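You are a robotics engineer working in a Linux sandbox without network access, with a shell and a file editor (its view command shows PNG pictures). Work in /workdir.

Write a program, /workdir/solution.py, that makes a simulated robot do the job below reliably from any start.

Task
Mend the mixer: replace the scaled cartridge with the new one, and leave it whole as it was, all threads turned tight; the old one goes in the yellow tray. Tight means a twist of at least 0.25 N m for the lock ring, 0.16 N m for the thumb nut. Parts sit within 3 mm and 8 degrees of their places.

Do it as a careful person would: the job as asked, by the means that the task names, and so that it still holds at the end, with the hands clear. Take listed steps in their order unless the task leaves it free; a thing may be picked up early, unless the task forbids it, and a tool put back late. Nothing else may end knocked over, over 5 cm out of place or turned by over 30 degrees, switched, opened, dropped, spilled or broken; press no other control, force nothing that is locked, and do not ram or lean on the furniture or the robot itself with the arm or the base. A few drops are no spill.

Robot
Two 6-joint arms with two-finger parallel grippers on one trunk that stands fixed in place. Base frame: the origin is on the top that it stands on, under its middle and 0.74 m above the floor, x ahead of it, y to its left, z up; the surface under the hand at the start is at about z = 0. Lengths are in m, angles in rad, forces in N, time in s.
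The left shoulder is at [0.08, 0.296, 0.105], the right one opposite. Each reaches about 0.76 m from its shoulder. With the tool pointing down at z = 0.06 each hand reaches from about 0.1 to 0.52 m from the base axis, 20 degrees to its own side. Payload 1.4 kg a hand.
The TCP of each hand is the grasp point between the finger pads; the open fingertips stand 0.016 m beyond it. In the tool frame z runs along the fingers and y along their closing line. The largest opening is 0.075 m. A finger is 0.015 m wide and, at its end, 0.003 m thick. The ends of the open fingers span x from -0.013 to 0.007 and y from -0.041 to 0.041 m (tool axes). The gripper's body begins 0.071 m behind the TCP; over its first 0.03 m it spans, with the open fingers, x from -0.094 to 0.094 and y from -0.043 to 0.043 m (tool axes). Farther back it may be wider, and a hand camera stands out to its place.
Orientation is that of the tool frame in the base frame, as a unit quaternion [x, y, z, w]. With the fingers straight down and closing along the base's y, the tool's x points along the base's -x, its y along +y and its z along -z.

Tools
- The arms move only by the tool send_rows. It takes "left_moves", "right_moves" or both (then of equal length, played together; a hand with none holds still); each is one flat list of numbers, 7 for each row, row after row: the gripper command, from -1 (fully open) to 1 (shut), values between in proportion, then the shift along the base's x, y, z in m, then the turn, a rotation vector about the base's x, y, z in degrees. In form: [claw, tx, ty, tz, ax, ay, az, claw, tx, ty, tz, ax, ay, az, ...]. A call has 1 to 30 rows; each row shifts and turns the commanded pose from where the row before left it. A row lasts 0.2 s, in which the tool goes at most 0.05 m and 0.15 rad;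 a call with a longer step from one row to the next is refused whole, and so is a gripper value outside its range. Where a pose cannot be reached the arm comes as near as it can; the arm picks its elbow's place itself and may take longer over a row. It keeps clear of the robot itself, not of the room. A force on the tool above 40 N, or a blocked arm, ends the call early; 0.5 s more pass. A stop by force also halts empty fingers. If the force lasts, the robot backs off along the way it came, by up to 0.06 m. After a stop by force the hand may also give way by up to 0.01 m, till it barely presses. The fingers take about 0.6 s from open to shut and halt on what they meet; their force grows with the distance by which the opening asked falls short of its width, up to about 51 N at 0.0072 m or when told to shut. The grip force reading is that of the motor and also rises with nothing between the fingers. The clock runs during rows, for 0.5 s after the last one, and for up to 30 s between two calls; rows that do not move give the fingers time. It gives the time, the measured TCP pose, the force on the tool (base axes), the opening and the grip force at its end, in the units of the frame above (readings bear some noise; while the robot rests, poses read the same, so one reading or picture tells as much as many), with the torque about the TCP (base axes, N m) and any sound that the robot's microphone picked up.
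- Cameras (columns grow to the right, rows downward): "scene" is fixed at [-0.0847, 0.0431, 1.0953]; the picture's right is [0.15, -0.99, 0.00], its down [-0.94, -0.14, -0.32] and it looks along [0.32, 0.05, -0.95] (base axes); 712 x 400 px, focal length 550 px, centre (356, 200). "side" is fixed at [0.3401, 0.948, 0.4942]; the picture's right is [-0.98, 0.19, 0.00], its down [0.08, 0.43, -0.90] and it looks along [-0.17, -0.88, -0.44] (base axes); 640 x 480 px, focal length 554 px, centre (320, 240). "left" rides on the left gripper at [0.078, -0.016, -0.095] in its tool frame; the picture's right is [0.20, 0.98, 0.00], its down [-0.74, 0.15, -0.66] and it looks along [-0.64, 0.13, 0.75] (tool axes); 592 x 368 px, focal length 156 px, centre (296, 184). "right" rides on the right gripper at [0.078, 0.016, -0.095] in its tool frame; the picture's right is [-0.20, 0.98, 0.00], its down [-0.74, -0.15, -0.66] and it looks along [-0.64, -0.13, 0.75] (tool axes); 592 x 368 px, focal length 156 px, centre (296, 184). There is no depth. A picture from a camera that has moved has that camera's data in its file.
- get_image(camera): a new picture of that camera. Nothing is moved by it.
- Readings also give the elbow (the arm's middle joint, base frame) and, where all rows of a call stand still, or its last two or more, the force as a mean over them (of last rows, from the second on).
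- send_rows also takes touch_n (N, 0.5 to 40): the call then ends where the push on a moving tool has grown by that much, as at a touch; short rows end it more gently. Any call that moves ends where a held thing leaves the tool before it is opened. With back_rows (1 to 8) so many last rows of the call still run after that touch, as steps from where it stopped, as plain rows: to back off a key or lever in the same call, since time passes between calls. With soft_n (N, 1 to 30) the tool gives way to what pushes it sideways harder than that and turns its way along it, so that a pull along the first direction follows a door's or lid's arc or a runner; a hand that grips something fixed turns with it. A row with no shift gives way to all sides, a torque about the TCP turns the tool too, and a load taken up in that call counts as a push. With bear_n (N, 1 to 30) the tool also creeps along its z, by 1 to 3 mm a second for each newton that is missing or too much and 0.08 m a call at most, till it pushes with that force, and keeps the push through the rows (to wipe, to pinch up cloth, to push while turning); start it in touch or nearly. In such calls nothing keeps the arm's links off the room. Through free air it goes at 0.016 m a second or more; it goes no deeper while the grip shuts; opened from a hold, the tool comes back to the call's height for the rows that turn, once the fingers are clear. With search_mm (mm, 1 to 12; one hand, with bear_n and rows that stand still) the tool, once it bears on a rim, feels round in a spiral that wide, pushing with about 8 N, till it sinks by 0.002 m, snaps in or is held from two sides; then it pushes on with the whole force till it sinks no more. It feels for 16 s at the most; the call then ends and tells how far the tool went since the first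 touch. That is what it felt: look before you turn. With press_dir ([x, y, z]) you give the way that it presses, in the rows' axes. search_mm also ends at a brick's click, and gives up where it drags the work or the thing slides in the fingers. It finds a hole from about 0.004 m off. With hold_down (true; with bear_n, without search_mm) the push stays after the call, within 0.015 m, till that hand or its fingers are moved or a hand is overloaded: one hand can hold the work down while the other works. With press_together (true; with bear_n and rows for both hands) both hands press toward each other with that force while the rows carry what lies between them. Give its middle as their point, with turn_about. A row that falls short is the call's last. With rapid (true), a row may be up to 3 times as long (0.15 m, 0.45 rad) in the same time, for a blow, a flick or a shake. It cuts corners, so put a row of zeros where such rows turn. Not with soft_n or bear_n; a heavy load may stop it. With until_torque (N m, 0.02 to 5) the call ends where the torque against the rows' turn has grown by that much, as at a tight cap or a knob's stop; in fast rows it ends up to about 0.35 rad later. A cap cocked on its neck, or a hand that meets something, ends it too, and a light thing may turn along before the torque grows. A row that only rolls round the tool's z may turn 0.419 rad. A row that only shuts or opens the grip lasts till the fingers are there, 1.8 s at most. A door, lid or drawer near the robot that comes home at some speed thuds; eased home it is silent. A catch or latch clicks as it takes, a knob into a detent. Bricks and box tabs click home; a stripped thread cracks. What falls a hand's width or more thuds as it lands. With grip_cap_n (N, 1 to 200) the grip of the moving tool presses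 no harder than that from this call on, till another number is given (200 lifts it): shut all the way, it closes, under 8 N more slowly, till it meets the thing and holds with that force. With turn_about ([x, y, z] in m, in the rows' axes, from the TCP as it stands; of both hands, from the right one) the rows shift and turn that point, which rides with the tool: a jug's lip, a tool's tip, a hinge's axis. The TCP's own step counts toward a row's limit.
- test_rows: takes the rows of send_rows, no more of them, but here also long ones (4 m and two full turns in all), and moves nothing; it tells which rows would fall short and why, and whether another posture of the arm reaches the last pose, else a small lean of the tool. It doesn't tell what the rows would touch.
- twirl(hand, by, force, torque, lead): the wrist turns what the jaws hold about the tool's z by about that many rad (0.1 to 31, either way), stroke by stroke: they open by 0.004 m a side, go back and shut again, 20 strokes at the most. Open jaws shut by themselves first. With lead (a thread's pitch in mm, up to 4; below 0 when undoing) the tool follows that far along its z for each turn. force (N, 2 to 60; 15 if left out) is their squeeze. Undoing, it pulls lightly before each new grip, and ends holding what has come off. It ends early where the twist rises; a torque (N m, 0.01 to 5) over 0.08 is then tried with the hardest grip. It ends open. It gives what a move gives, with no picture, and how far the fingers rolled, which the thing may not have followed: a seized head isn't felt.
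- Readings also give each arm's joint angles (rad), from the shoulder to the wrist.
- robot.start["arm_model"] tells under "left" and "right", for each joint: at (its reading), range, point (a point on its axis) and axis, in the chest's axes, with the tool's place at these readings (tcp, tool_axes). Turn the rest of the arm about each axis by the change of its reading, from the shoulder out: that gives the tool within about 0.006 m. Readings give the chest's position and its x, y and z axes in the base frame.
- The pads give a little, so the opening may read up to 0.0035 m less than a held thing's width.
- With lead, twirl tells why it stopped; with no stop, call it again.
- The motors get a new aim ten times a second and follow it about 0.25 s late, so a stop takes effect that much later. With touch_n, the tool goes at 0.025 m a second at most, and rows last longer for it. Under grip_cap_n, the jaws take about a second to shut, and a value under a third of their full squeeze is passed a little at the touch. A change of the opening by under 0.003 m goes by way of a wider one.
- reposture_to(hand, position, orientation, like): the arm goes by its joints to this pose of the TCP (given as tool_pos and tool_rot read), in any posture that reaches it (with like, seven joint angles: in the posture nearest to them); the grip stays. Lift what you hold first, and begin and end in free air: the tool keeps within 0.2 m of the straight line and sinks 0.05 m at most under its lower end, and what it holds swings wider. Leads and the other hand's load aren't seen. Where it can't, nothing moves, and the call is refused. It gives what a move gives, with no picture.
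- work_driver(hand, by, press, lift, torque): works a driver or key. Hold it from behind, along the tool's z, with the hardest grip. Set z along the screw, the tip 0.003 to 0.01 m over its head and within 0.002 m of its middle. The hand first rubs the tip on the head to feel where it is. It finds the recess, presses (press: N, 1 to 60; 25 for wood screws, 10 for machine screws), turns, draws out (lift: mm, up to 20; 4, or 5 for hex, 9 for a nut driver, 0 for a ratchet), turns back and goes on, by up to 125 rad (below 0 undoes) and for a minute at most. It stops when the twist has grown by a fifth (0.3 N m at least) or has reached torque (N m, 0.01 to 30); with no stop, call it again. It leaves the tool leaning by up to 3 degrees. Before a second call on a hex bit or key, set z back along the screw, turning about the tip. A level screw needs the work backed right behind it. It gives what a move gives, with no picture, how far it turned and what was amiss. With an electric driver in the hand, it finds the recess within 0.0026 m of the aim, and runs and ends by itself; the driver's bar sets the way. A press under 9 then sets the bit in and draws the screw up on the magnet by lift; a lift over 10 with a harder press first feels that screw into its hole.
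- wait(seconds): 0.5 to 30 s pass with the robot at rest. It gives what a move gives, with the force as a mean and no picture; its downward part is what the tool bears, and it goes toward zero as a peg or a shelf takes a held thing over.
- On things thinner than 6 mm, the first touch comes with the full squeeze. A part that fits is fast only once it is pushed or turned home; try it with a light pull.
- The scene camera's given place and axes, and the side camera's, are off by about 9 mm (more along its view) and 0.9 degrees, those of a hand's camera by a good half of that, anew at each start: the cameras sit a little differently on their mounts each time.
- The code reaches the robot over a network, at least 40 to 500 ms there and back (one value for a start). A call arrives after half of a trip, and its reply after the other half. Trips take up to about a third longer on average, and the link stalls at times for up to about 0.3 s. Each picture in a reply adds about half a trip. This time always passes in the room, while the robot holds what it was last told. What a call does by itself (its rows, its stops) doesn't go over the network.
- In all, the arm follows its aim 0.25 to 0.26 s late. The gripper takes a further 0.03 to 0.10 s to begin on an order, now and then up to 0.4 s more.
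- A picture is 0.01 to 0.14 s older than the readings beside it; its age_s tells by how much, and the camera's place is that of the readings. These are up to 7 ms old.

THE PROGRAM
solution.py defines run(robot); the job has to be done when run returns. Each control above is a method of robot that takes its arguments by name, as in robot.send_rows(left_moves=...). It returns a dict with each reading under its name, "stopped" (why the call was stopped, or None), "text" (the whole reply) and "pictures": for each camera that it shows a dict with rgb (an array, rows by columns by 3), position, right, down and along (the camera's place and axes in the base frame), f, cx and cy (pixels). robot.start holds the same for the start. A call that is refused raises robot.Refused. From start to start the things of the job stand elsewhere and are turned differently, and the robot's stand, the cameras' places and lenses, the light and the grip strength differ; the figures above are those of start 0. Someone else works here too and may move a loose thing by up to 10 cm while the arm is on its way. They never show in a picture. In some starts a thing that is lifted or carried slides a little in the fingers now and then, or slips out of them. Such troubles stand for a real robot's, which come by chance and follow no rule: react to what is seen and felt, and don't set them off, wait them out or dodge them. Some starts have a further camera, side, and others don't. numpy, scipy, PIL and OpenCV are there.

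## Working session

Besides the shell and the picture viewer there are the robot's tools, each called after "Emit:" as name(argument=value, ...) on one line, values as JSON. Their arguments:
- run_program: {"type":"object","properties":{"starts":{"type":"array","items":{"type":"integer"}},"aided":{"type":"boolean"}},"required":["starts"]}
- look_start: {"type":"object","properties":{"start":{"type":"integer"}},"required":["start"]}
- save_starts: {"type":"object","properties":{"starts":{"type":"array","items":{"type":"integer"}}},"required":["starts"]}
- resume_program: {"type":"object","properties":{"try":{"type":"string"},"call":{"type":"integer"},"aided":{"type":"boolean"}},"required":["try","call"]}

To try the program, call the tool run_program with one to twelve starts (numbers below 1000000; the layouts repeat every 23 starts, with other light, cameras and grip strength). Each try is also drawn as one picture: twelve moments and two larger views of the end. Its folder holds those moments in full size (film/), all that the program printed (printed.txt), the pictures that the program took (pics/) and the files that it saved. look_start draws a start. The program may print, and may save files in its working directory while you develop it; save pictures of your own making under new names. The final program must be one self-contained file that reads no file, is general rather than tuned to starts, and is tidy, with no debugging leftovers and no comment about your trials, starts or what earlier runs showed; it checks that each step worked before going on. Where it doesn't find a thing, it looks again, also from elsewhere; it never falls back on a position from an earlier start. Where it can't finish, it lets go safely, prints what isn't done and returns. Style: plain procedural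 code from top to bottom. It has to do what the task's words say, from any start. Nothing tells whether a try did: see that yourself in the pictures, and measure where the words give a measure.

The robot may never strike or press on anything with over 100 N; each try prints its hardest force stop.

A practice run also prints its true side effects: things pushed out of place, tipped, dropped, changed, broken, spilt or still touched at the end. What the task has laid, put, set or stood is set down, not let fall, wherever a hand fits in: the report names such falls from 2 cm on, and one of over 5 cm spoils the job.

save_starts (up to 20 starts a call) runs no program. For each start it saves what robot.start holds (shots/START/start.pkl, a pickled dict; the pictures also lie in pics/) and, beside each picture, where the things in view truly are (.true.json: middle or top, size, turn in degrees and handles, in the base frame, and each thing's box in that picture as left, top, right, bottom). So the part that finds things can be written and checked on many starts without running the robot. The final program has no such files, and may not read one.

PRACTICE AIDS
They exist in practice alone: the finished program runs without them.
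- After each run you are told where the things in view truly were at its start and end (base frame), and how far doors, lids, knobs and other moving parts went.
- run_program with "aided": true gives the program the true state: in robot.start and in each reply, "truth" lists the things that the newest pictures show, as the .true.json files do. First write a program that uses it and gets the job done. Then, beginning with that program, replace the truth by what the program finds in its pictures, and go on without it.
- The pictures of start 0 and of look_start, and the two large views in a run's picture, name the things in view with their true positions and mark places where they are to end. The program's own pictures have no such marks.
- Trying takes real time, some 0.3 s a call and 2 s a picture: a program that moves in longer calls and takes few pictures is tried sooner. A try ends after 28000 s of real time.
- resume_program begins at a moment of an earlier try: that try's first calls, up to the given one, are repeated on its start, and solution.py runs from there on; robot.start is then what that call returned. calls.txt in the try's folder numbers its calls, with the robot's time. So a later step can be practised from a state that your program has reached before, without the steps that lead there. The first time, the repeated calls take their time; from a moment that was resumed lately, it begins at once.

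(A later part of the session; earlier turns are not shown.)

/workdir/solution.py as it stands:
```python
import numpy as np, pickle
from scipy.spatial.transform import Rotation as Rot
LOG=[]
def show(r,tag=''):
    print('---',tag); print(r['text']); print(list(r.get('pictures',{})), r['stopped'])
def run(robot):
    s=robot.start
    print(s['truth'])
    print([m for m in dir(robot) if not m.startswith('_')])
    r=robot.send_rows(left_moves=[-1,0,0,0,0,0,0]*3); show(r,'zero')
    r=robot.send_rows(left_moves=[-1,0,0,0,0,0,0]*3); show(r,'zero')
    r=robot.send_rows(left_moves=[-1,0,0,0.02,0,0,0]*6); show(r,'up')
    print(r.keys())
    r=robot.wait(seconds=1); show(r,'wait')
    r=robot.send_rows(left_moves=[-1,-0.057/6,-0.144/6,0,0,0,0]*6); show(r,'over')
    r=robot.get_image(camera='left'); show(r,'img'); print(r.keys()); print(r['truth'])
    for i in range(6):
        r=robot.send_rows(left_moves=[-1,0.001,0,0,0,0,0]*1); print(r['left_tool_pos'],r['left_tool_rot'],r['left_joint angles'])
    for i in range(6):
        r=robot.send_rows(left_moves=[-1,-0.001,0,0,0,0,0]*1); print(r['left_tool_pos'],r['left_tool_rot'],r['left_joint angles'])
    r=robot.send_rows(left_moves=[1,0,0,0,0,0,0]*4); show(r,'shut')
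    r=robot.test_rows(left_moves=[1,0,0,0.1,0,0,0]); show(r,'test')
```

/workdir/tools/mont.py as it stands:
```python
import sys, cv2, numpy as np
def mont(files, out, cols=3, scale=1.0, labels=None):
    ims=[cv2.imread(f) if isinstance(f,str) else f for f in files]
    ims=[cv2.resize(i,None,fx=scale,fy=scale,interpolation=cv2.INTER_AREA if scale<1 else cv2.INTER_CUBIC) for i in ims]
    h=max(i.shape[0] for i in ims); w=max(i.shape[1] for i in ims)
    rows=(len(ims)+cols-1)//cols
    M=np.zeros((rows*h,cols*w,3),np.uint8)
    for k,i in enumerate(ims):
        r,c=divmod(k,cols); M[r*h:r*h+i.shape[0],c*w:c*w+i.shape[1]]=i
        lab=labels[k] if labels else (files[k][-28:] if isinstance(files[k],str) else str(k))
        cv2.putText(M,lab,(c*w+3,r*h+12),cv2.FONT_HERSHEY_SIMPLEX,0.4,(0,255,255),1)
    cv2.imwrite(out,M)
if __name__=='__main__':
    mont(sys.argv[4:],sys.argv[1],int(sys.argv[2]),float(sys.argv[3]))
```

```bash
cd /workdir; ls -R runs/003_start1 | head -40; grep -v '^right\|^chest' runs/003_start1/printed.txt | cut -c1-400 | head -90; cat runs/003_start1/calls.txt | cut -c1-200
```

```text
runs/003_start1:
calls.txt
film
film.png
pics
printed.txt
solution.py

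runs/003_start1/film:
00_0s.png
01_0s.png
02_6s.png
03_6s.png
04_11s.png
05_11s.png
06_17s.png
07_17s.png
08_22s.png
09_22s.png
10_22s.png
11_22s.png

runs/003_start1/pics:
000_left.json
000_left.png
000_right.json
000_right.png
000_scene.json
000_scene.png
000_side.json
000_side.png
007_left.json
007_left.png
[{'name': 'new cartridge', 'centre': [0.16, 0.007, 0.043], 'size': [0.034, 0.037, 0.086], 'yaw': -179.0, 'tilt': 0, 'foot_top_z': [0.0, 0.086]}, {'name': 'mixer handle', 'centre': [0.308, 0.15, 0.136], 'size': [0.032, 0.096, 0.02], 'yaw': -90.0, 'tilt': 0, 'foot_top_z': [0.126, 0.146]}, {'name': 'cover dome', 'centre': [0.34, 0.15, 0.109], 'size': [0.053, 0.053, 0.033], 'yaw': -90.0, 'tilt': 0, 'f
['Refused', 'start']
--- zero
t: 1.4
left_tool_pos: [0.3969, 0.2933, 0.118]
left_tool_rot: [0.0, 1.0, -0.007, -0.003]
left_ft_force: [0.4, -0.5, -0.5]
left_mean force: [-0.05, -0.1, 0.26]
left_ft_torque: [0.02, 0.03, 0.03]
left_gripper_width: 0.0749
left_gripper_force: 0.1
left_joint angles: [0.012, 0.431, 0.0, 1.328, 1.388, 1.557, 0.012]
left_elbow: [0.191, 0.2988, 0.3447]
left joints allow a turn about the tool's z of: [2.094, -2.094]
[] None
--- zero
t: 2.7
left_tool_pos: [0.3969, 0.2933, 0.118]
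left_tool_rot: [0.0, 1.0, -0.007, -0.003]
left_ft_force: [-0.2, -1.1, -0.4]
left_mean force: [0.1, -0.01, 0.24]
left_ft_torque: [0.03, 0.0, 0.02]
left_gripper_width: 0.0749
left_gripper_force: 0.0
left_joint angles: [0.012, 0.431, 0.0, 1.328, 1.388, 1.557, 0.012]
left_elbow: [0.191, 0.2988, 0.3447]
left joints allow a turn about the tool's z of: [2.094, -2.094]
[] None
--- up
t: 3.9
left_tool_pos: [0.4, 0.293, 0.1523]
left_tool_rot: [0.0, 1.0, -0.007, 0.01]
left_ft_force: [-7.0, 0.5, -3.2]
left_ft_torque: [0.03, -0.06, -0.02]
left_gripper_width: 0.0749
left_gripper_force: 0.0
left_joint angles: [0.012, 0.436, 0.0, 1.18, 1.504, 1.557, 0.012]
left_elbow: [0.1905, 0.3001, 0.3435]
left hand out of reach, approached as far as the arm can: row 2 (row 2: joint 4 at its end (1 is at the shoulder); short by 0.005 m and 0.0 rad)
left joints allow a turn about the tool's z of: [2.094, -2.094]
[] None
dict_keys(['stopped', 'text', 't', 'left_tool_pos', 'left_tool_rot', 'left_ft_force', 'left_ft_torque', 'left_gripper_width', 'left_gripper_force', 'left_joint angles', 'left_elbow', 'left hand out of reach, approached as far as the arm can', 'right_tool_pos', 'right_tool_rot', 'right_ft_force', 'right_ft_torque', 'right_gripper_width', 'right_gripper_force', 'right_joint angles', 'right_elbow', "
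--- wait
t: 5.6
left_tool_pos: [0.3952, 0.2931, 0.1534]
left_tool_rot: [0.0, 1.0, -0.007, 0.001]
left_ft_force: [-7.7, -0.3, -4.1]
left_mean force: [-7.87, 0.21, -4.39]
left_ft_torque: [0.03, -0.07, -0.02]
left_gripper_width: 0.0749
left_gripper_force: 0.0
left_joint angles: [0.012, 0.436, 0.0, 1.178, 1.525, 1.557, 0.012]
left_elbow: [0.1913, 0.2983, 0.3451]
[] None
--- over
t: 7.5
left_tool_pos: [0.3577, 0.1987, 0.1567]
left_tool_rot: [0.005, 0.997, 0.072, 0.026]
left_ft_force: [9.5, 11.3, 7.2]
left_ft_torque: [-0.37, 0.02, 0.03]
left_gripper_width: 0.0738
left_gripper_force: 0.1
left_joint angles: [0.361, 0.339, 0.0, 1.302, 1.504, 1.724, 0.351]
left_elbow: [0.1612, 0.2629, 0.3524]
left joints allow a turn about the tool's z of: [2.618, -1.571]
[] None
--- img
taken
['left'] None
dict_keys(['stopped', 'text', 'taken', 'truth', 'pictures'])
[{'name': 'new cartridge', 'centre': [0.16, 0.007, 0.043], 'size': [0.034, 0.037, 0.086], 'yaw': -179.0, 'tilt': 0, 'foot_top_z': [0.0, 0.086]}, {'name': 'mixer handle', 'centre': [0.308, 0.15, 0.136], 'size': [0.032, 0.096, 0.02], 'yaw': -90.0, 'tilt': 0, 'foot_top_z': [0.126, 0.146]}, {'name': 'cover dome', 'centre': [0.34, 0.15, 0.109], 'size': [0.053, 0.053, 0.033], 'yaw': -90.0, 'tilt': 0, 'f
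[0.357, 0.1985, 0.157] [-0.006, 0.997, 0.078, 0.028] [0.367, 0.339, 0.0, 1.3, 1.51, 1.737, 0.377]
[0.3571, 0.1984, 0.1571] [-0.006, 0.997, 0.078, 0.028] [0.367, 0.339, 0.0, 1.3, 1.51, 1.737, 0.379]
[0.3571, 0.1984, 0.1571] [-0.006, 0.997, 0.078, 0.028] [0.367, 0.339, 0.0, 1.3, 1.51, 1.738, 0.379]
[0.3571, 0.1984, 0.1572] [-0.006, 0.996, 0.079, 0.028] [0.367, 0.339, 0.0, 1.299, 1.51, 1.738, 0.379]
[0.3572, 0.1984, 0.1572] [-0.006, 0.996, 0.079, 0.028] [0.367, 0.339, 0.0, 1.299, 1.51, 1.738, 0.379]
[0.3573, 0.1983, 0.1572] [-0.006, 0.996, 0.079, 0.028] [0.367, 0.339, 0.0, 1.299, 1.51, 1.738, 0.379]
[0.3572, 0.1983, 0.1572] [-0.005, 0.996, 0.079, 0.028] [0.368, 0.339, 0.0, 1.299, 1.51, 1.738, 0.379]
[0.3572, 0.1983, 0.1572] [-0.005, 0.996, 0.079, 0.028] [0.368, 0.339, 0.0, 1.299, 1.51, 1.74, 0.379]
[0.3571, 0.1983, 0.1571] [-0.005, 0.996, 0.079, 0.028] [0.368, 0.339, 0.0, 1.3, 1.51, 1.74, 0.379]
[0.3571, 0.1983, 0.1571] [-0.006, 0.996, 0.079, 0.028] [0.368, 0.339, 0.0, 1.3, 1.51, 1.74, 0.379]
[0.357, 0.1983, 0.1571] [-0.006, 0.996, 0.079, 0.028] [0.368, 0.337, 0.0, 1.3, 1.508, 1.74, 0.379]
[0.357, 0.1983, 0.1571] [-0.006, 0.996, 0.08, 0.028] [0.368, 0.337, 0.0, 1.302, 1.508, 1.74, 0.38]
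--- shut
t: 21.5
left_tool_pos: [0.3574, 0.1647, 0.1524]
left_tool_rot: [-0.002, 0.999, 0.025, 0.036]
left_ft_force: [7.0, 2.5, 2.7]
left_mean force: [6.97, 3.25, 2.92]
left_ft_torque: [0.12, 0.04, 0.0]
1 1.4 s send_rows
2 2.7 s send_rows
3 3.9 s send_rows
4 5.6 s wait
5 7.5 s send_rows
6 7.8 s get_image
7 8.9 s send_rows
8 9.8 s send_rows
9 10.9 s send_rows
10 11.8 s send_rows
11 12.8 s send_rows
12 13.7 s send_rows
13 14.6 s send_rows
14 15.6 s send_rows
15 16.5 s send_rows
16 17.4 s send_rows
17 18.4 s send_rows
18 19.3 s send_rows
19 21.5 s send_rows
20 21.7 s test_rows
```

View /workdir/runs/003_start1/film.png

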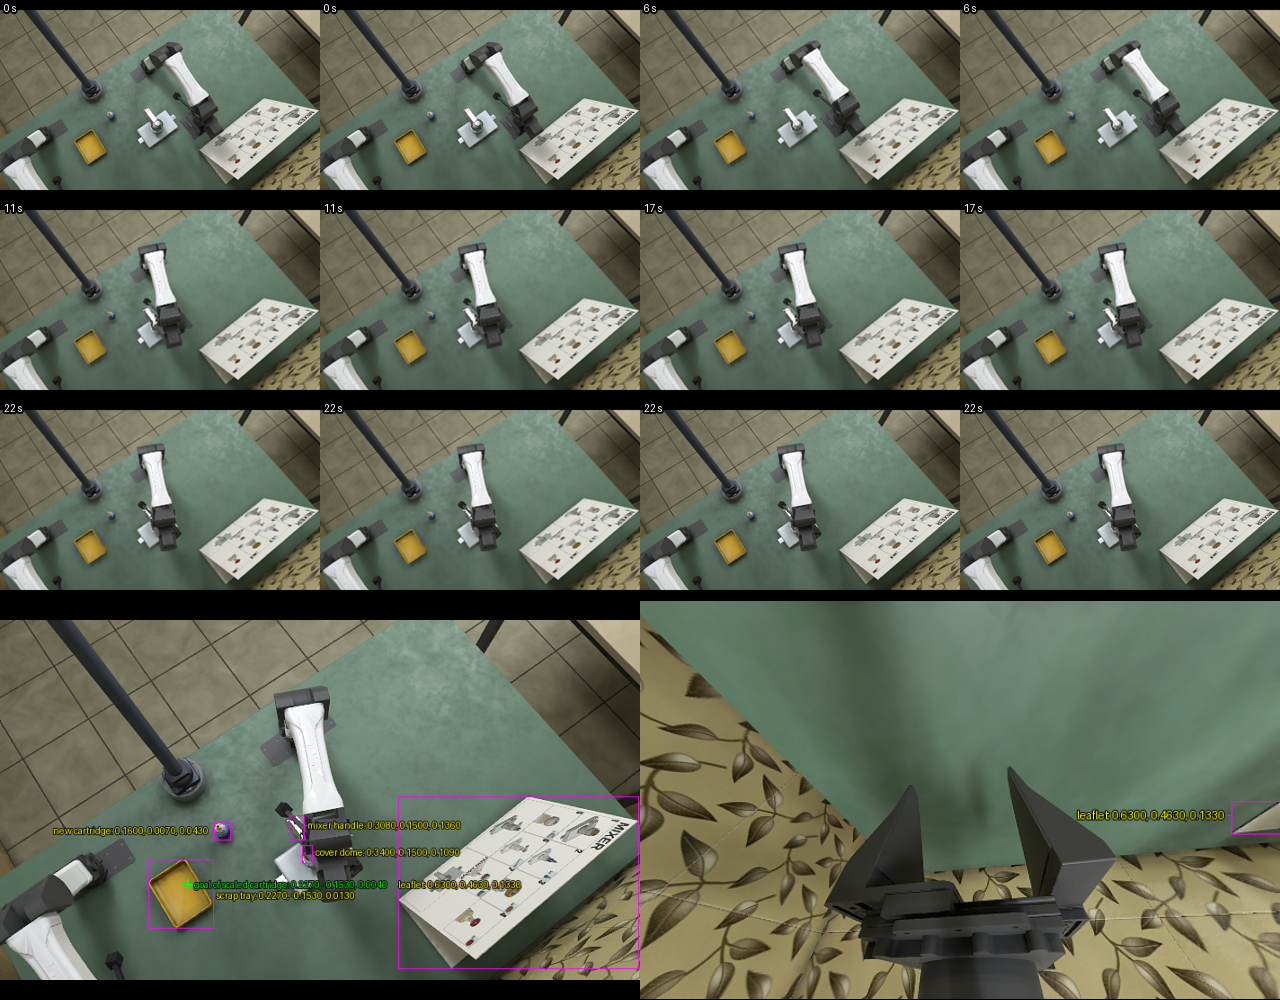

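```bash
cd /workdir; cat > tools/kin.py <<'E'
import numpy as np
from scipy.spatial.transform import Rotation as Rot
JOINTS=[0,1,3,4,5,6]
def rotv(v): return Rot.from_rotvec(v).as_matrix()
def logr(R): return Rot.from_matrix(R).as_rotvec()
def make_model(start,hand):
    m=start['arm_model'][hand]
    chest=np.array(start['chest position'])
    ax=np.array(m['axis'])[JOINTS]; ax/=np.linalg.norm(ax,axis=1)[:,None]
    R=np.array(m['tool_axes']).T; u,_,vt=np.linalg.svd(R)
    return dict(at=np.array(m['at'])[JOINTS],pts=np.array(m['point'])[JOINTS]+chest,ax=ax,tcp=np.array(m['tcp'])+chest,R=u@vt,rng=np.array(m['range'])[JOINTS])
def fk(M,q):
    R=np.eye(3);t=np.zeros(3);A=[];P=[]
    for i in range(6):
        a=R@M['ax'][i];p=R@M['pts'][i]+t;A.append(a);P.append(p)
        Q=rotv(a*(q[i]-M['at'][i]));R=Q@R;t=Q@(t-p)+p
    p=R@M['tcp']+t;A=np.array(A)
    return p,R@M['R'],np.vstack([np.cross(A,p-np.array(P)).T,A.T])
def ik(M,p,R,q=None):
    q=M['at'].copy() if q is None else np.array(q,float)
    for _ in range(60):
        a,B,J=fk(M,q);e=np.r_[p-a,logr(R@B.T)]
        if np.abs(e).max()<1e-6:break
        d=np.linalg.solve(J.T@J+1e-6*np.eye(6),J.T@e);q+=d*min(1,0.4/np.abs(d).max())
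    return q
def tool_rot(yaw,tilt): return rotv([0,0,yaw])@rotv([0,-tilt,0])@np.diag([-1.,1,-1])
E
python3 - <<'E'
import sys,pickle;sys.path.insert(0,'tools')
from kin import *
np.set_printoptions(precision=4,suppress=True)
s=pickle.load(open('shots/1/start.pkl','rb'));M=make_model(s,'left')
for q,p,r in [([0.361,0.339,1.302,1.504,1.724,0.351],[0.3577,0.1987,0.1567],[0.005,0.997,0.072,0.026]),([0.412,0.337,1.311,1.449,1.646,0.414],[0.3574,0.1647,0.1524],[-0.002,0.999,0.025,0.036])]:
    a,B,J=fk(M,q);print(a-p,logr(B@Rot.from_quat(r).as_matrix().T))
print(M)
for xy in [(0.34,0.15),(0.34,0.25),(0.24,0.2),(0.24,0.1),(0.29,0.15)]:
    az=np.arctan2(xy[1]-.3,xy[0]-.06)
    for tilt in [0,5,10,15,20]:
        out=[]
        for dy in [-110,-90,-60,-30,0,30,60,90,110]:
            zz=0
            for z in np.arange(0.1,0.3,0.002):
                q=ik(M,np.r_[xy,z],tool_rot(az+np.radians(dy),np.radians(tilt)),q if z>0.1 else None)
                if (q<M['rng'][:,0]).any() or (q>M['rng'][:,1]).any():break
                zz=z
            out.append(zz)
        print(xy,tilt,np.array(out))
E
```

```text
[-0.      0.0001 -0.0006] [ 0.0006  0.0018 -0.0001]
[-0.0001 -0.0003 -0.0001] [ 0.0009  0.001  -0.0003]
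{'at': array([0.0108, 0.4311, 1.3272, 1.3881, 1.5574, 0.012 ]), 'pts': array([[0.06  , 0.3   , 0.064 ],
       [0.08  , 0.2998, 0.1049],
       [0.1903, 0.2986, 0.3448],
       [0.4422, 0.2958, 0.3581],
       [0.4813, 0.2954, 0.2839],
       [0.4417, 0.2954, 0.2488]]), 'ax': array([[ 0.    ,  0.    , -1.    ],
       [ 0.0109,  0.9999,  0.    ],
       [ 0.0109,  0.9999,  0.    ],
       [ 0.0109,  0.9999,  0.    ],
       [ 0.9999, -0.0109, -0.0047],
       [ 0.0048,  0.0134,  0.9999]]), 'tcp': array([0.397 , 0.2936, 0.118 ]), 'R': array([[-1.    , -0.0013, -0.0048],
       [-0.0012,  0.9999, -0.0134],
       [ 0.0048, -0.0134, -0.9999]]), 'rng': array([[-2.5831,  3.0194],
       [-1.5359,  2.0595],
       [ 0.0349,  3.0543],
       [-1.5359,  1.5359],
       [ 0.0349,  3.1067],
       [-2.0595,  2.0595]])}
(0.34, 0.15) 0 [0.176 0.174 0.168 0.164 0.162 0.164 0.168 0.174 0.176]
(0.34, 0.15) 5 [0.166 0.172 0.18  0.184 0.186 0.184 0.18  0.172 0.166]
(0.34, 0.15) 10 [0.156 0.17  0.19  0.204 0.21  0.204 0.19  0.17  0.156]
(0.34, 0.15) 15 [0.146 0.168 0.202 0.224 0.232 0.224 0.202 0.168 0.146]
(0.34, 0.15) 20 [0.132 0.164 0.212 0.244 0.256 0.244 0.212 0.164 0.132]
(0.34, 0.25) 0 [0.178 0.178 0.176 0.172 0.172 0.172 0.176 0.178 0.178]
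(0.34, 0.25) 5 [0.17  0.178 0.186 0.192 0.194 0.192 0.186 0.178 0.17 ]
(0.34, 0.25) 10 [0.16  0.176 0.196 0.21  0.216 0.21  0.196 0.176 0.16 ]
(0.34, 0.25) 15 [0.15  0.172 0.206 0.23  0.238 0.23  0.206 0.172 0.15 ]
(0.34, 0.25) 20 [0.138 0.168 0.214 0.248 0.26  0.248 0.214 0.168 0.138]
(0.24, 0.2) 0 [0.17  0.172 0.176 0.178 0.178 0.178 0.176 0.172 0.17 ]
(0.24, 0.2) 5 [0.162 0.172 0.184 0.192 0.196 0.192 0.184 0.172 0.162]
(0.24, 0.2) 10 [0.154 0.17  0.192 0.208 0.212 0.208 0.192 0.17  0.154]
(0.24, 0.2) 15 [0.144 0.166 0.198 0.222 0.232 0.222 0.198 0.166 0.144]
(0.24, 0.2) 20 [0.134 0.16  0.204 0.238 0.25  0.238 0.204 0.16  0.134]
(0.24, 0.1) 0 [0.178 0.178 0.178 0.176 0.174 0.176 0.178 0.178 0.178]
(0.24, 0.1) 5 [0.17  0.178 0.188 0.194 0.196 0.194 0.188 0.178 0.17 ]
(0.24, 0.1) 10 [0.162 0.176 0.198 0.212 0.216 0.212 0.198 0.176 0.162]
(0.24, 0.1) 15 [0.15  0.174 0.206 0.23  0.238 0.23  0.206 0.174 0.15 ]
(0.24, 0.1) 20 [0.14  0.168 0.214 0.248 0.26  0.248 0.214 0.168 0.14 ]
(0.29, 0.15) 0 [0.178 0.178 0.178 0.174 0.174 0.174 0.178 0.178 0.178]
(0.29, 0.15) 5 [0.17  0.178 0.188 0.194 0.194 0.194 0.188 0.178 0.17 ]
(0.29, 0.15) 10 [0.162 0.176 0.196 0.212 0.216 0.212 0.196 0.176 0.162]
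(0.29, 0.15) 15 [0.15  0.174 0.206 0.23  0.238 0.23  0.206 0.174 0.15 ]
(0.29, 0.15) 20 [0.138 0.168 0.214 0.248 0.26  0.248 0.214 0.168 0.138]
```

```bash
cd /workdir; mkdir -p dev; cat > dev/base.py <<'E'
import pickle
LOG=[]
S={}
def rec(r,tag,**kw):
    d={k:v for k,v in r.items() if k not in('pictures',)}
    d['tag']=tag; d.update(kw)
    if r.get('pictures'): d['pictures']=r['pictures']
    LOG.append(d)
    if 'left_tool_pos' in r: S['r']=r
    return r
def dump():
    pickle.dump(LOG,open('log.pkl','wb'))
def pose(h='left'):
    r=S['r'];return np.array(r[h+'_tool_pos']),Rot.from_quat(r[h+'_tool_rot']).as_matrix()
def joints(h='left'): return np.array(S['r'][h+'_joint angles'])[JOINTS]
def init(robot):
    S['robot']=robot; rec(robot.start,'start')
    for h in('left','right'):
        S['cmd',h]=pose(h); S['g',h]=np.clip(1-2*S['r'][h+'_gripper_width']/0.075,-1,1)
def brief(tag,h='left'):
    r=S['r'];p,R=pose(h);cp,cR=S['cmd',h]
    extra=[l for l in r['text'].split('\n') if not any(l.startswith(x) for x in('t:','left_','right_','chest','left joints','right joints'))]
    print(tag,'t',r['t'],'p',p,'err',np.round((p-cp)*1000,1),np.round(np.degrees(logr(R@cR.T)),1),'F',r.get(h+'_mean force',r[h+'_ft_force']),'T',r[h+'_ft_torque'],'w',r[h+'_gripper_width'],r[h+'_gripper_force'],r['stopped'] or '',extra or '')
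def go(p=None,R=None,g=None,h='left',v=0.02,w=0.08,hold=2,tag='go',**kw):
    cp,cR=S['cmd',h]
    p=cp if p is None else np.array(p,float); R=cR if R is None else R
    if g is not None:S['g',h]=g
    dp=p-cp;dr=logr(R@cR.T)
    n=int(min(30-hold,max(1,np.ceil(np.linalg.norm(dp)/v),np.ceil(np.linalg.norm(dr)/w))))
    g=float(S['g',h])
    rows=[g,*(dp/n),*np.degrees(dr/n)]*n+[g,0,0,0,0,0,0]*hold
    r=S['robot'].send_rows(**{h+'_moves':[float(x) for x in rows]},**kw)
    S['cmd',h]=(p,R)
    rec(r,tag,cmd=(p,R),hand=h); brief(tag,h)
    return r
def snap(cam='left',tag='pic'):
    return rec(S['robot'].get_image(camera=cam),tag,state={k:v for k,v in S['r'].items() if k not in('pictures','truth')})
def truth(name):
    for d in LOG[::-1]:
        for t in d.get('truth',[]):
            if t['name']==name:return t
def run(robot):
    np.set_printoptions(precision=4,suppress=True)
    init(robot)
    try: main(robot)
    finally: dump()
E
cat > dev/e1.py <<'E'
def main(robot):
    m=np.array(truth('cover dome')['centre']);m[2]=0
    az=np.arctan2(m[1]-.3,m[0]-.06);D=np.radians
    p,R=pose()
    go([p[0]-0.04,p[1],0.21],tool_rot(0,D(18)));snap()
    for (dx,dy,z,yaw,tilt) in [(0,0,.21,0,15),(0,0,.195,0,15),(0,0,.21,40,20),(0,0,.21,-40,20),(0,0,.21,0,15),(0.04,0,.21,0,15),(-0.04,0,.21,0,15),(0,0.05,.21,0,15),(0,-0.05,.21,0,15),(0,0,.21,0,15),(0,0,.24,0,25),(0,-0.08,.2,0,15),(0.02,-0.12,.15,0,5),(0.02,-0.12,.10,40,5),(0.02,-0.12,.10,80,5),(0.02,-0.12,.10,0,0),(0.02,-0.12,.10,-50,0),(0.02,-0.12,.10,0,20)]:
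        go(m+[dx,dy,z],tool_rot(az+D(yaw),D(tilt)),hold=4);snap()
    for g in (-0.5,0,0.5,0.8,1):
        go(g=g,hold=4);snap()
    go(g=-1)
    rng=np.random.default_rng(0)
    c=S['cmd','left'][0]
    for ax in range(3):
        for s in [1]*5+[-1]*10+[1]*5:
            c=c+np.eye(3)[ax]*0.002*s
            go(c,hold=3,tag='step%d'%ax)
E
cat > b.sh <<'E'
#!/bin/bash
cat tools/kin.py dev/base.py "$@" > solution.py
E
chmod +x b.sh; ./b.sh dev/e1.py
```

```text
(no output)
```

Emit:
run_program(starts=[1], aided=true)

```text
start 1: the program ran to its end; ended at 171 s after 109 calls; force stops 0; side effects: none; picture: runs/004_start1/film.png
truly, at the start (base frame, m): new cartridge middle [0.16, 0.007, 0.043], turned -179.0 degrees; mixer handle middle [0.308, 0.15, 0.136], turned -90.0 degrees; cover dome middle [0.34, 0.15, 0.109], turned -90.0 degrees; thumb nut middle [0.34, 0.15, 0.154], turned -90.0 degrees; yellow tray top [0.227, -0.153, 0.004], turned -1.0 degrees; scrap tray middle [0.227, -0.153, 0.013], turned -1.0 degrees; leaflet middle [0.63, 0.463, 0.133], turned -89.0 degrees
truly, at the end (base frame, m): new cartridge middle [0.16, 0.007, 0.043], turned -179.0 degrees; mixer handle middle [0.308, 0.15, 0.136], turned -90.0 degrees; cover dome middle [0.34, 0.15, 0.109], turned -90.0 degrees; thumb nut middle [0.34, 0.15, 0.154], turned -90.0 degrees; yellow tray top [0.227, -0.153, 0.004], turned -1.0 degrees; scrap tray middle [0.227, -0.153, 0.013], turned -1.0 degrees
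0.44, -1.02, -1.18] T [-0.08, -0.01, 0.05] w 0.0751 0.1  
step2 t 143.9 p [0.3545 0.0333 0.1047] err [-5.5  3.3 -1.3] [-0.5 -0.9 -0.1] F [-1.87, 0.17, -2.44] T [-0.09, -0.03, 0.06] w 0.0751 0.2  
step2 t 145.4 p [0.3538 0.0343 0.1051] err [-6.2  4.3 -2.9] [-0.4 -0.7 -0.1] F [-3.01, 1.71, -3.85] T [-0.12, 0.01, -0.01] w 0.0751 0.0  
step2 t 147.0 p [0.3539 0.0346 0.1068] err [-6.1  4.6 -3.2] [-0.3 -0.6 -0.1] F [-2.51, 1.97, -3.84] T [-0.06, -0.05, 0.0] w 0.0751 0.0  
step2 t 148.5 p [0.3541 0.0346 0.1069] err [-5.9  4.6 -1.1] [-0.4 -0.7 -0.1] F [-1.53, 0.65, -2.24] T [-0.08, 0.01, 0.01] w 0.0751 0.0  
step2 t 150.1 p [0.3542 0.0346 0.107 ] err [-5.8  4.6  1. ] [-0.4 -0.7 -0.1] F [-0.8, -0.58, -1.14] T [-0.04, 0.06, 0.04] w 0.0751 0.1  
step2 t 151.6 p [0.3541 0.0345 0.107 ] err [-5.9  4.5  3. ] [-0.4 -0.7 -0.1] F [0.64, -1.4, 0.46] T [0.01, 0.06, 0.02] w 0.0751 0.1  
step2 t 153.2 p [0.3545 0.0342 0.1072] err [-5.5  4.2  5.2] [-0.5 -0.8 -0.1] F [1.82, -2.44, 1.61] T [0.06, 0.09, 0.01] w 0.0751 0.0  
step2 t 154.7 p [0.355  0.0335 0.1063] err [-5.   3.5  6.3] [-0.6 -1.   0. ] F [3.2, -3.64, 2.65] T [0.01, 0.09, -0.01] w 0.0751 0.1  
step2 t 156.3 p [0.3557 0.033  0.1058] err [-4.3  3.   7.8] [-0.8 -1.1 -0. ] F [2.55, -3.53, 2.85] T [0.03, 0.1, 0.02] w 0.0751 0.1  
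step2 t 157.8 p [0.3556 0.0329 0.1034] err [-4.4  2.9  7.4] [-0.9 -1.2 -0. ] F [2.64, -2.96, 2.67] T [0.03, 0.07, 0.03] w 0.0751 0.0  
step2 t 159.4 p [0.3553 0.0334 0.1011] err [-4.7  3.4  7.1] [-0.7 -1.1 -0. ] F [2.56, -3.06, 2.51] T [0.06, 0.06, 0.05] w 0.0751 0.0  
step2 t 160.9 p [0.3551 0.0334 0.0995] err [-4.9  3.4  7.5] [-0.8 -1.1 -0. ] F [2.6, -3.2, 2.64] T [-0.01, 0.11, 0.01] w 0.0751 0.0  
step2 t 162.4 p [0.3552 0.0332 0.0974] err [-4.8  3.2  7.4] [-0.9 -1.2 -0. ] F [2.89, -2.9, 2.64] T [0.04, 0.07, 0.03] w 0.0751 0.0  
step2 t 164.1 p [0.3552 0.0333 0.0973] err [-4.8  3.3  5.3] [-0.9 -1.2 -0. ] F [1.53, -1.92, 1.53] T [-0.01, 0.04, 0.02] w 0.0751 0.0  
step2 t 165.8 p [0.3552 0.0333 0.0973] err [-4.8  3.3  3.3] [-0.9 -1.2 -0. ] F [0.76, -1.1, 0.46] T [0.0, 0.04, 0.0] w 0.0751 0.1  
step2 t 167.3 p [0.3552 0.0334 0.0974] err [-4.8  3.4  1.4] [-0.9 -1.2 -0. ] F [-0.53, 0.32, -1.3] T [-0.02, 0.0, 0.07] w 0.0751 0.0  
step2 t 168.9 p [0.3551 0.0338 0.0973] err [-4.9  3.8 -0.7] [-0.6 -1.   0. ] F [-1.56, 0.99, -2.47] T [-0.12, -0.04, 0.01] w 0.0751 0.0  
step2 t 170.4 p [0.3536 0.0352 0.0972] err [-6.4  5.2 -2.8] [-0.4 -0.8  0.1] F [-1.86, 1.65, -3.13] T [-0.12, -0.04, 0.04] w 0.0751 0.1
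```

```bash
cd /workdir; ls runs/004_start1; head -66 runs/004_start1/printed.txt | cut -c1-170; python3 tools/mont.py v/a.png 3 1 $(ls runs/004_start1/pics/*left.png | sed -n '2,13p')
```

```text
calls.txt
film
film.png
log.pkl
pics
printed.txt
solution.py
go t 2.3 p [0.3587 0.2937 0.2105] err [1.8 0.1 0.5] [-0.4  0.1 -0.2] F [4.04, 0.96, 4.05] T [-0.06, 0.0, -0.08] w 0.0749 0.1  
go t 5.8 p [0.3394 0.1506 0.2098] err [-0.6  0.6 -0.2] [-0.5 -0.2  0.3] F [-5.17, 3.73, -5.72] T [-0.1, 0.01, -0.04] w 0.0749 0.1  
go t 8.0 p [0.3399 0.1501 0.196 ] err [-0.1  0.1  1. ] [-0.1  0.6  0.1] F [3.6, -0.8, 3.59] T [-0.04, 0.11, -0.01] w 0.0749 0.1  
go t 11.8 p [0.3411 0.1487 0.2002] err [ 1.1 -1.3 -9.8] [ 0.1  1.4 -0.4] F [0.45, 1.41, -3.64] T [-0.1, -0.01, -0.1] w 0.0749 0.0  
go t 17.3 p [0.338  0.1497 0.2087] err [-2.  -0.3 -1.3] [ 0.5 -0.5 -0. ] F [-6.23, 1.09, -5.65] T [0.04, -0.1, 0.07] w 0.0749 0.1  
go t 21.0 p [0.3393 0.1505 0.2092] err [-0.7  0.5 -0.8] [-0.6 -0.3 -0.1] F [-4.65, 4.11, -5.54] T [-0.09, -0.05, -0.07] w 0.0749 0.0  
go t 23.4 p [0.3785 0.1479 0.2097] err [-1.5 -2.1 -0.3] [-0.1 -0.5  0.2] F [-6.8, 2.09, -6.27] T [0.0, -0.07, 0.03] w 0.0749 0.2  
go t 26.1 p [0.3013 0.1491 0.2088] err [ 1.3 -0.9 -1.2] [-0.   0.9 -0.1] F [4.62, -1.43, 4.51] T [-0.01, 0.12, -0.07] w 0.0749 0.1  
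go t 28.8 p [0.3319 0.201  0.2077] err [-8.1  1.  -2.3] [0.9 0.7 0.3] F [-5.74, 0.85, -5.16] T [0.1, 0.05, 0.06] w 0.0749 0.1  
go t 32.0 p [0.3389 0.0995 0.2103] err [-1.1 -0.5  0.3] [-0.7 -0.1 -0.2] F [-4.9, 4.82, -5.82] T [-0.12, -0.09, -0.05] w 0.0749 0.0  
go t 34.6 p [0.3408 0.1478 0.2097] err [ 0.8 -2.2 -0.3] [0.8 0.2 0.3] F [4.23, -3.74, 4.54] T [0.09, 0.05, 0.06] w 0.0749 0.1  
go t 37.1 p [0.3397 0.1488 0.2387] err [-0.3 -1.2 -1.3] [0.7 0.8 0.2] F [3.61, -3.65, 5.17] T [0.07, 0.07, 0.06] w 0.0749 0.0  
go t 39.9 p [0.3387 0.0711 0.201 ] err [-1.3  1.1  1. ] [-0.6  0.1 -0.4] F [-4.55, 5.5, -6.09] T [-0.1, 0.01, -0.08] w 0.0749 0.1  
go t 41.9 p [0.3591 0.0404 0.1551] err [-0.9 10.4  5.1] [-0.8 -2.4 -0.2] F [-7.7, 7.9, -6.0] T [-0.01, -0.07, -0.02] w 0.0749 0.0  ['left hand out of reach, approached as
go t 45.6 p [0.3529 0.0314 0.0989] err [-7.1  1.4 -1.1] [ 0.5 -0.3 -1. ] F [6.56, -6.54, 2.23] T [-0.02, 0.12, -0.05] w 0.0749 0.0  
go t 49.3 p [0.3568 0.0294 0.0996] err [-3.2 -0.6 -0.4] [ 1.  -0.6 -0.7] F [5.56, -5.43, 1.68] T [-0.09, -0.01, -0.03] w 0.0749 0.0  
go t 54.8 p [0.3588 0.0401 0.1071] err [-1.2 10.1  7.1] [-0.6 -2.4  0.7] F [-5.34, 5.47, -2.65] T [0.06, -0.08, 0.06] w 0.0749 0.0  
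go t 58.9 p [0.3624 0.036  0.1074] err [2.4 6.  7.4] [-1.6 -1.4  1. ] F [3.26, -2.29, 2.18] T [0.02, -0.08, 0.06] w 0.0749 0.0  
go t 63.2 p [0.3537 0.0317 0.1001] err [-6.3  1.7  0.1] [-0.4 -0.1 -1.2] F [5.04, -5.77, 2.22] T [0.03, 0.14, -0.12] w 0.0749 0.0  
go t 65.6 p [0.354  0.0318 0.0997] err [-6.   1.8 -0.3] [-0.3 -0.2 -1. ] F [5.01, -5.72, 2.48] T [0.03, 0.11, -0.05] w 0.0561 0.0  
go t 68.0 p [0.354  0.0325 0.1007] err [-6.   2.5  0.7] [-0.3 -0.4 -0.9] F [5.1, -5.45, 2.08] T [0.01, 0.13, -0.07] w 0.0381 0.2  
go t 70.3 p [0.3542 0.0327 0.1007] err [-5.8  2.7  0.7] [-0.3 -0.4 -0.9] F [2.7, -2.98, 0.87] T [0.01, 0.05, -0.13] w 0.0193 0.1  
go t 72.4 p [0.3542 0.0329 0.1007] err [-5.8  2.9  0.7] [-0.3 -0.4 -0.8] F [2.13, -3.34, 0.46] T [0.02, 0.03, -0.08] w 0.0081 0.1  
go t 74.8 p [0.3544 0.033  0.1008] err [-5.6  3.   0.8] [-0.3 -0.4 -0.8] F [2.17, -2.56, 0.35] T [-0.04, 0.05, -0.09] w 0.0001 39.9  
go t 77.1 p [0.3543 0.033  0.1008] err [-5.7  3.   0.8] [-0.3 -0.4 -0.8] F [2.56, -3.34, 1.07] T [0.06, 0.05, -0.05] w 0.0751 0.2  
step0 t 78.8 p [0.3552 0.0339 0.1009] err [-6.8  3.9  0.9] [-0.3 -0.4 -0.6] F [1.19, -2.75, 0.0] T [0.02, 0.04, -0.02] w 0.0751 0.0  
step0 t 80.3 p [0.356  0.0347 0.1009] err [-8.   4.7  0.9] [-0.3 -0.4 -0.4] F [-0.46, -0.7, -0.99] T [-0.03, 0.04, 0.01] w 0.0751 0.1  
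step0 t 81.8 p [0.3574 0.036  0.101 ] err [-8.6  6.   1. ] [-0.2 -0.4 -0.3] F [-2.3, 0.78, -1.74] T [-0.01, 0.01, 0.02] w 0.0751 0.0  
step0 t 83.3 p [0.3582 0.0366 0.1011] err [-9.8  6.6  1.1] [-0.3 -0.5 -0.1] F [-4.02, 2.06, -2.49] T [0.0, 0.02, 0.04] w 0.0751 0.0  
step0 t 84.9 p [0.3601 0.0375 0.1019] err [-9.9  7.5  1.9] [-0.4 -0.6  0.2] F [-5.34, 3.35, -3.07] T [-0.01, -0.03, 0.06] w 0.0751 0.0  
step0 t 86.4 p [0.3602 0.0375 0.1021] err [-7.8  7.5  2.1] [-0.4 -0.6  0.2] F [-3.69, 2.17, -2.44] T [-0.02, 0.02, -0.01] w 0.0751 0.1  
step0 t 87.9 p [0.3602 0.0375 0.1022] err [-5.8  7.5  2.2] [-0.5 -0.7  0.1] F [-1.32, 0.64, -1.09] T [-0.01, 0.01, 0.0] w 0.0751 0.0  
step0 t 89.5 p [0.3595 0.0366 0.1022] err [-4.5  6.6  2.2] [-0.5 -0.7  0. ] F [0.8, -0.61, -0.05] T [0.03, 0.02, -0.05] w 0.0751 0.1  
step0 t 91.1 p [0.359  0.0363 0.1022] err [-3.   6.3  2.2] [-0.5 -0.7 -0.1] F [2.75, -2.21, 1.06] T [-0.01, 0.02, -0.03] w 0.0751 0.2  
step0 t 92.6 p [0.3586 0.0362 0.1023] err [-1.4  6.2  2.3] [-0.5 -0.7 -0.1] F [4.37, -2.88, 1.68] T [0.01, 0.05, -0.04] w 0.0751 0.1  
step0 t 94.2 p [0.3572 0.037  0.1006] err [-0.8  7.   0.6] [-0.3 -0.4 -0.1] F [5.95, -4.3, 2.26] T [0.04, 0.05, -0.04] w 0.0751 0.0  
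step0 t 95.7 p [0.3546 0.0362 0.101 ] err [-1.4  6.2  1. ] [-0.4 -0.3 -0.2] F [6.3, -3.79, 2.27] T [-0.02, 0.08, -0.06] w 0.0751 0.0  
step0 t 97.3 p [0.3531 0.0355 0.1009] err [-0.9  5.5  0.9] [-0.4 -0.3 -0.2] F [6.37, -4.32, 2.28] T [-0.02, 0.07, -0.06] w 0.0751 0.1  
step0 t 98.9 p [0.3505 0.0349 0.1006] err [-1.5  4.9  0.6] [-0.2 -0.3 -0.2] F [6.14, -4.18, 1.96] T [0.01, 0.1, -0.07] w 0.0751 0.1  
step0 t 100.4 p [0.3472 0.0363 0.0998] err [-2.8  6.3 -0.2] [-0.1 -0.2 -0.2] F [6.47, -4.38, 2.22] T [0.02, 0.13, -0.12] w 0.0751 0.0  
step0 t 101.9 p [0.3472 0.0363 0.0998] err [-4.8  6.3 -0.2] [-0.1 -0.2 -0.3] F [3.64, -2.49, 1.15] T [0.0, 0.08, -0.03] w 0.0751 0.0  
step0 t 103.5 p [0.3477 0.0367 0.0998] err [-6.3  6.7 -0.2] [-0.1 -0.2 -0.3] F [1.86, -1.73, 0.3] T [-0.01, 0.11, -0.01] w 0.0751 0.0  
step0 t 105.0 p [0.348  0.037  0.0999] err [-8.   7.  -0.1] [-0.1 -0.2 -0.1] F [0.66, -0.48, -0.43] T [0.01, 0.1, -0.02] w 0.0751 0.1  
step0 t 106.6 p [0.3485 0.0373 0.1001] err [-9.5  7.3  0.1] [-0.1 -0.2 -0. ] F [-2.0, 1.38, -2.15] T [-0.03, 0.11, 0.02] w 0.0751 0.1  
step0 t 108.2 p [0.3488 0.0373 0.1002] err [-11.2   7.3   0.2] [-0.1 -0.2 -0. ] F [-4.01, 2.51, -2.87] T [-0.03, 0.09, 0.01] w 0.0751 0.1  
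step1 t 109.8 p [0.3493 0.0374 0.1005] err [-10.7   5.4   0.5] [-0.  -0.3 -0.1] F [-3.16, 1.2, -1.88] T [-0.02, 0.09, 0.06] w 0.0751 0.1  
step1 t 111.4 p [0.3504 0.0387 0.1004] err [-9.6  4.7  0.4] [-0.  -0.3 -0.2] F [-1.57, -0.06, -1.51] T [-0.01, 0.09, 0.05] w 0.0751 0.1  
step1 t 112.9 p [0.3519 0.0405 0.1006] err [-8.1  4.5  0.6] [-0.  -0.3 -0.2] F [0.7, -2.38, -0.19] T [0.01, 0.05, 0.01] w 0.0751 0.1  
step1 t 114.5 p [0.3522 0.041  0.1006] err [-7.8  3.   0.6] [ 0.1 -0.5 -0.1] F [1.69, -3.0, 0.19] T [0.06, 0.08, 0.04] w 0.0751 0.0  
step1 t 116.0 p [0.3542 0.0429 0.1006] err [-5.8  2.9  0.6] [ 0.  -0.6 -0. ] F [4.05, -5.42, 1.92] T [0.07, 0.04, 0.05] w 0.0751 0.0  
step1 t 117.5 p [0.3542 0.043  0.1006] err [-5.8  5.   0.6] [ 0.  -0.5 -0. ] F [3.62, -4.24, 1.78] T [0.02, 0.09, 0.04] w 0.0751 0.1  
step1 t 119.0 p [0.3538 0.0426 0.1006] err [-6.2  6.6  0.6] [ 0.1 -0.5 -0.1] F [1.08, -1.37, 0.0] T [0.02, 0.09, 0.01] w 0.0751 0.0  
step1 t 120.6 p [0.3537 0.0418 0.1006] err [-6.3  7.8  0.6] [ 0.1 -0.6 -0.2] F [-0.25, 0.3, -0.85] T [0.05, 0.05, 0.02] w 0.0751 0.0  
step1 t 122.1 p [0.3529 0.0413 0.101 ] err [-7.1  9.3  1. ] [ 0.1 -0.6 -0.2] F [-1.76, 2.06, -1.96] T [0.0, 0.07, -0.05] w 0.0751 0.0  
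step1 t 123.6 p [0.3529 0.0409 0.1011] err [-7.1 10.9  1.1] [ 0.1 -0.6 -0.2] F [-2.73, 3.98, -2.37] T [-0.01, 0.05, -0.07] w 0.0751 0.1  
step1 t 125.2 p [0.3537 0.0392 0.1026] err [-6.3 11.2  2.6] [-0.3 -0.8 -0.1] F [-3.8, 5.13, -3.08] T [0.01, 0.01, -0.01] w 0.0751 0.1  
step1 t 126.7 p [0.354  0.0363 0.105 ] err [-6.  10.3  5. ] [-0.7 -1.1 -0.1] F [-4.68, 6.19, -3.17] T [-0.03, 0.02, -0.1] w 0.0751 0.2  
step1 t 128.2 p [0.3543 0.0338 0.1055] err [-5.7  9.8  5.5] [-0.7 -1.2 -0.1] F [-4.89, 6.54, -3.29] T [-0.04, 0.04, -0.07] w 0.0751 0.0  
step1 t 129.7 p [0.3539 0.0316 0.1053] err [-6.1  9.6  5.3] [-0.8 -1.2 -0.1] F [-4.97, 6.41, -3.26] T [-0.05, 0.0, -0.08] w 0.0751 0.1  
step1 t 131.3 p [0.3537 0.0304 0.1045] err [-6.3 10.4  4.5] [-0.9 -1.  -0.3] F [-4.89, 6.77, -3.36] T [-0.05, 0.01, -0.09] w 0.0751 0.0  
step1 t 132.8 p [0.3538 0.0304 0.1046] err [-6.2  8.4  4.6] [-0.9 -1.  -0.3] F [-4.45, 4.87, -2.68] T [-0.03, -0.01, -0.08] w 0.0751 0.0  
step1 t 134.4 p [0.3541 0.0305 0.1047] err [-5.9  6.5  4.7] [-0.9 -1.  -0.3] F [-3.37, 3.63, -1.94] T [-0.03, 0.01, -0.03] w 0.0751 0.0  
step1 t 136.0 p [0.3544 0.031  0.105 ] err [-5.6  5.   5. ] [-0.9 -1.  -0.1] F [-1.22, 1.18, -0.59] T [-0.03, 0.01, 0.0] w 0.0751 0.0  
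step1 t 137.5 p [0.3553 0.0317 0.1046] err [-4.7  3.7  4.6] [-0.8 -1.1 -0. ] F [0.4, -1.03, 0.32] T [-0.02, 0.04, 0.03] w 0.0751 0.0  
step1 t 139.1 p [0.3554 0.0321 0.1045] err [-4.6  2.1  4.5] [-0.8 -1.1 -0. ] F [2.76, -3.52, 2.25] T [-0.05, 0.02, 0.04] w 0.0751 0.1  
step2 t 140.7 p [0.3554 0.0323 0.1045] err [-4.6  2.3  2.5] [-0.9 -1.2 -0. ] F [1.05, -2.38, 0.53] T [-0.04, 0.01, 0.02] w 0.0751 0.1  
```

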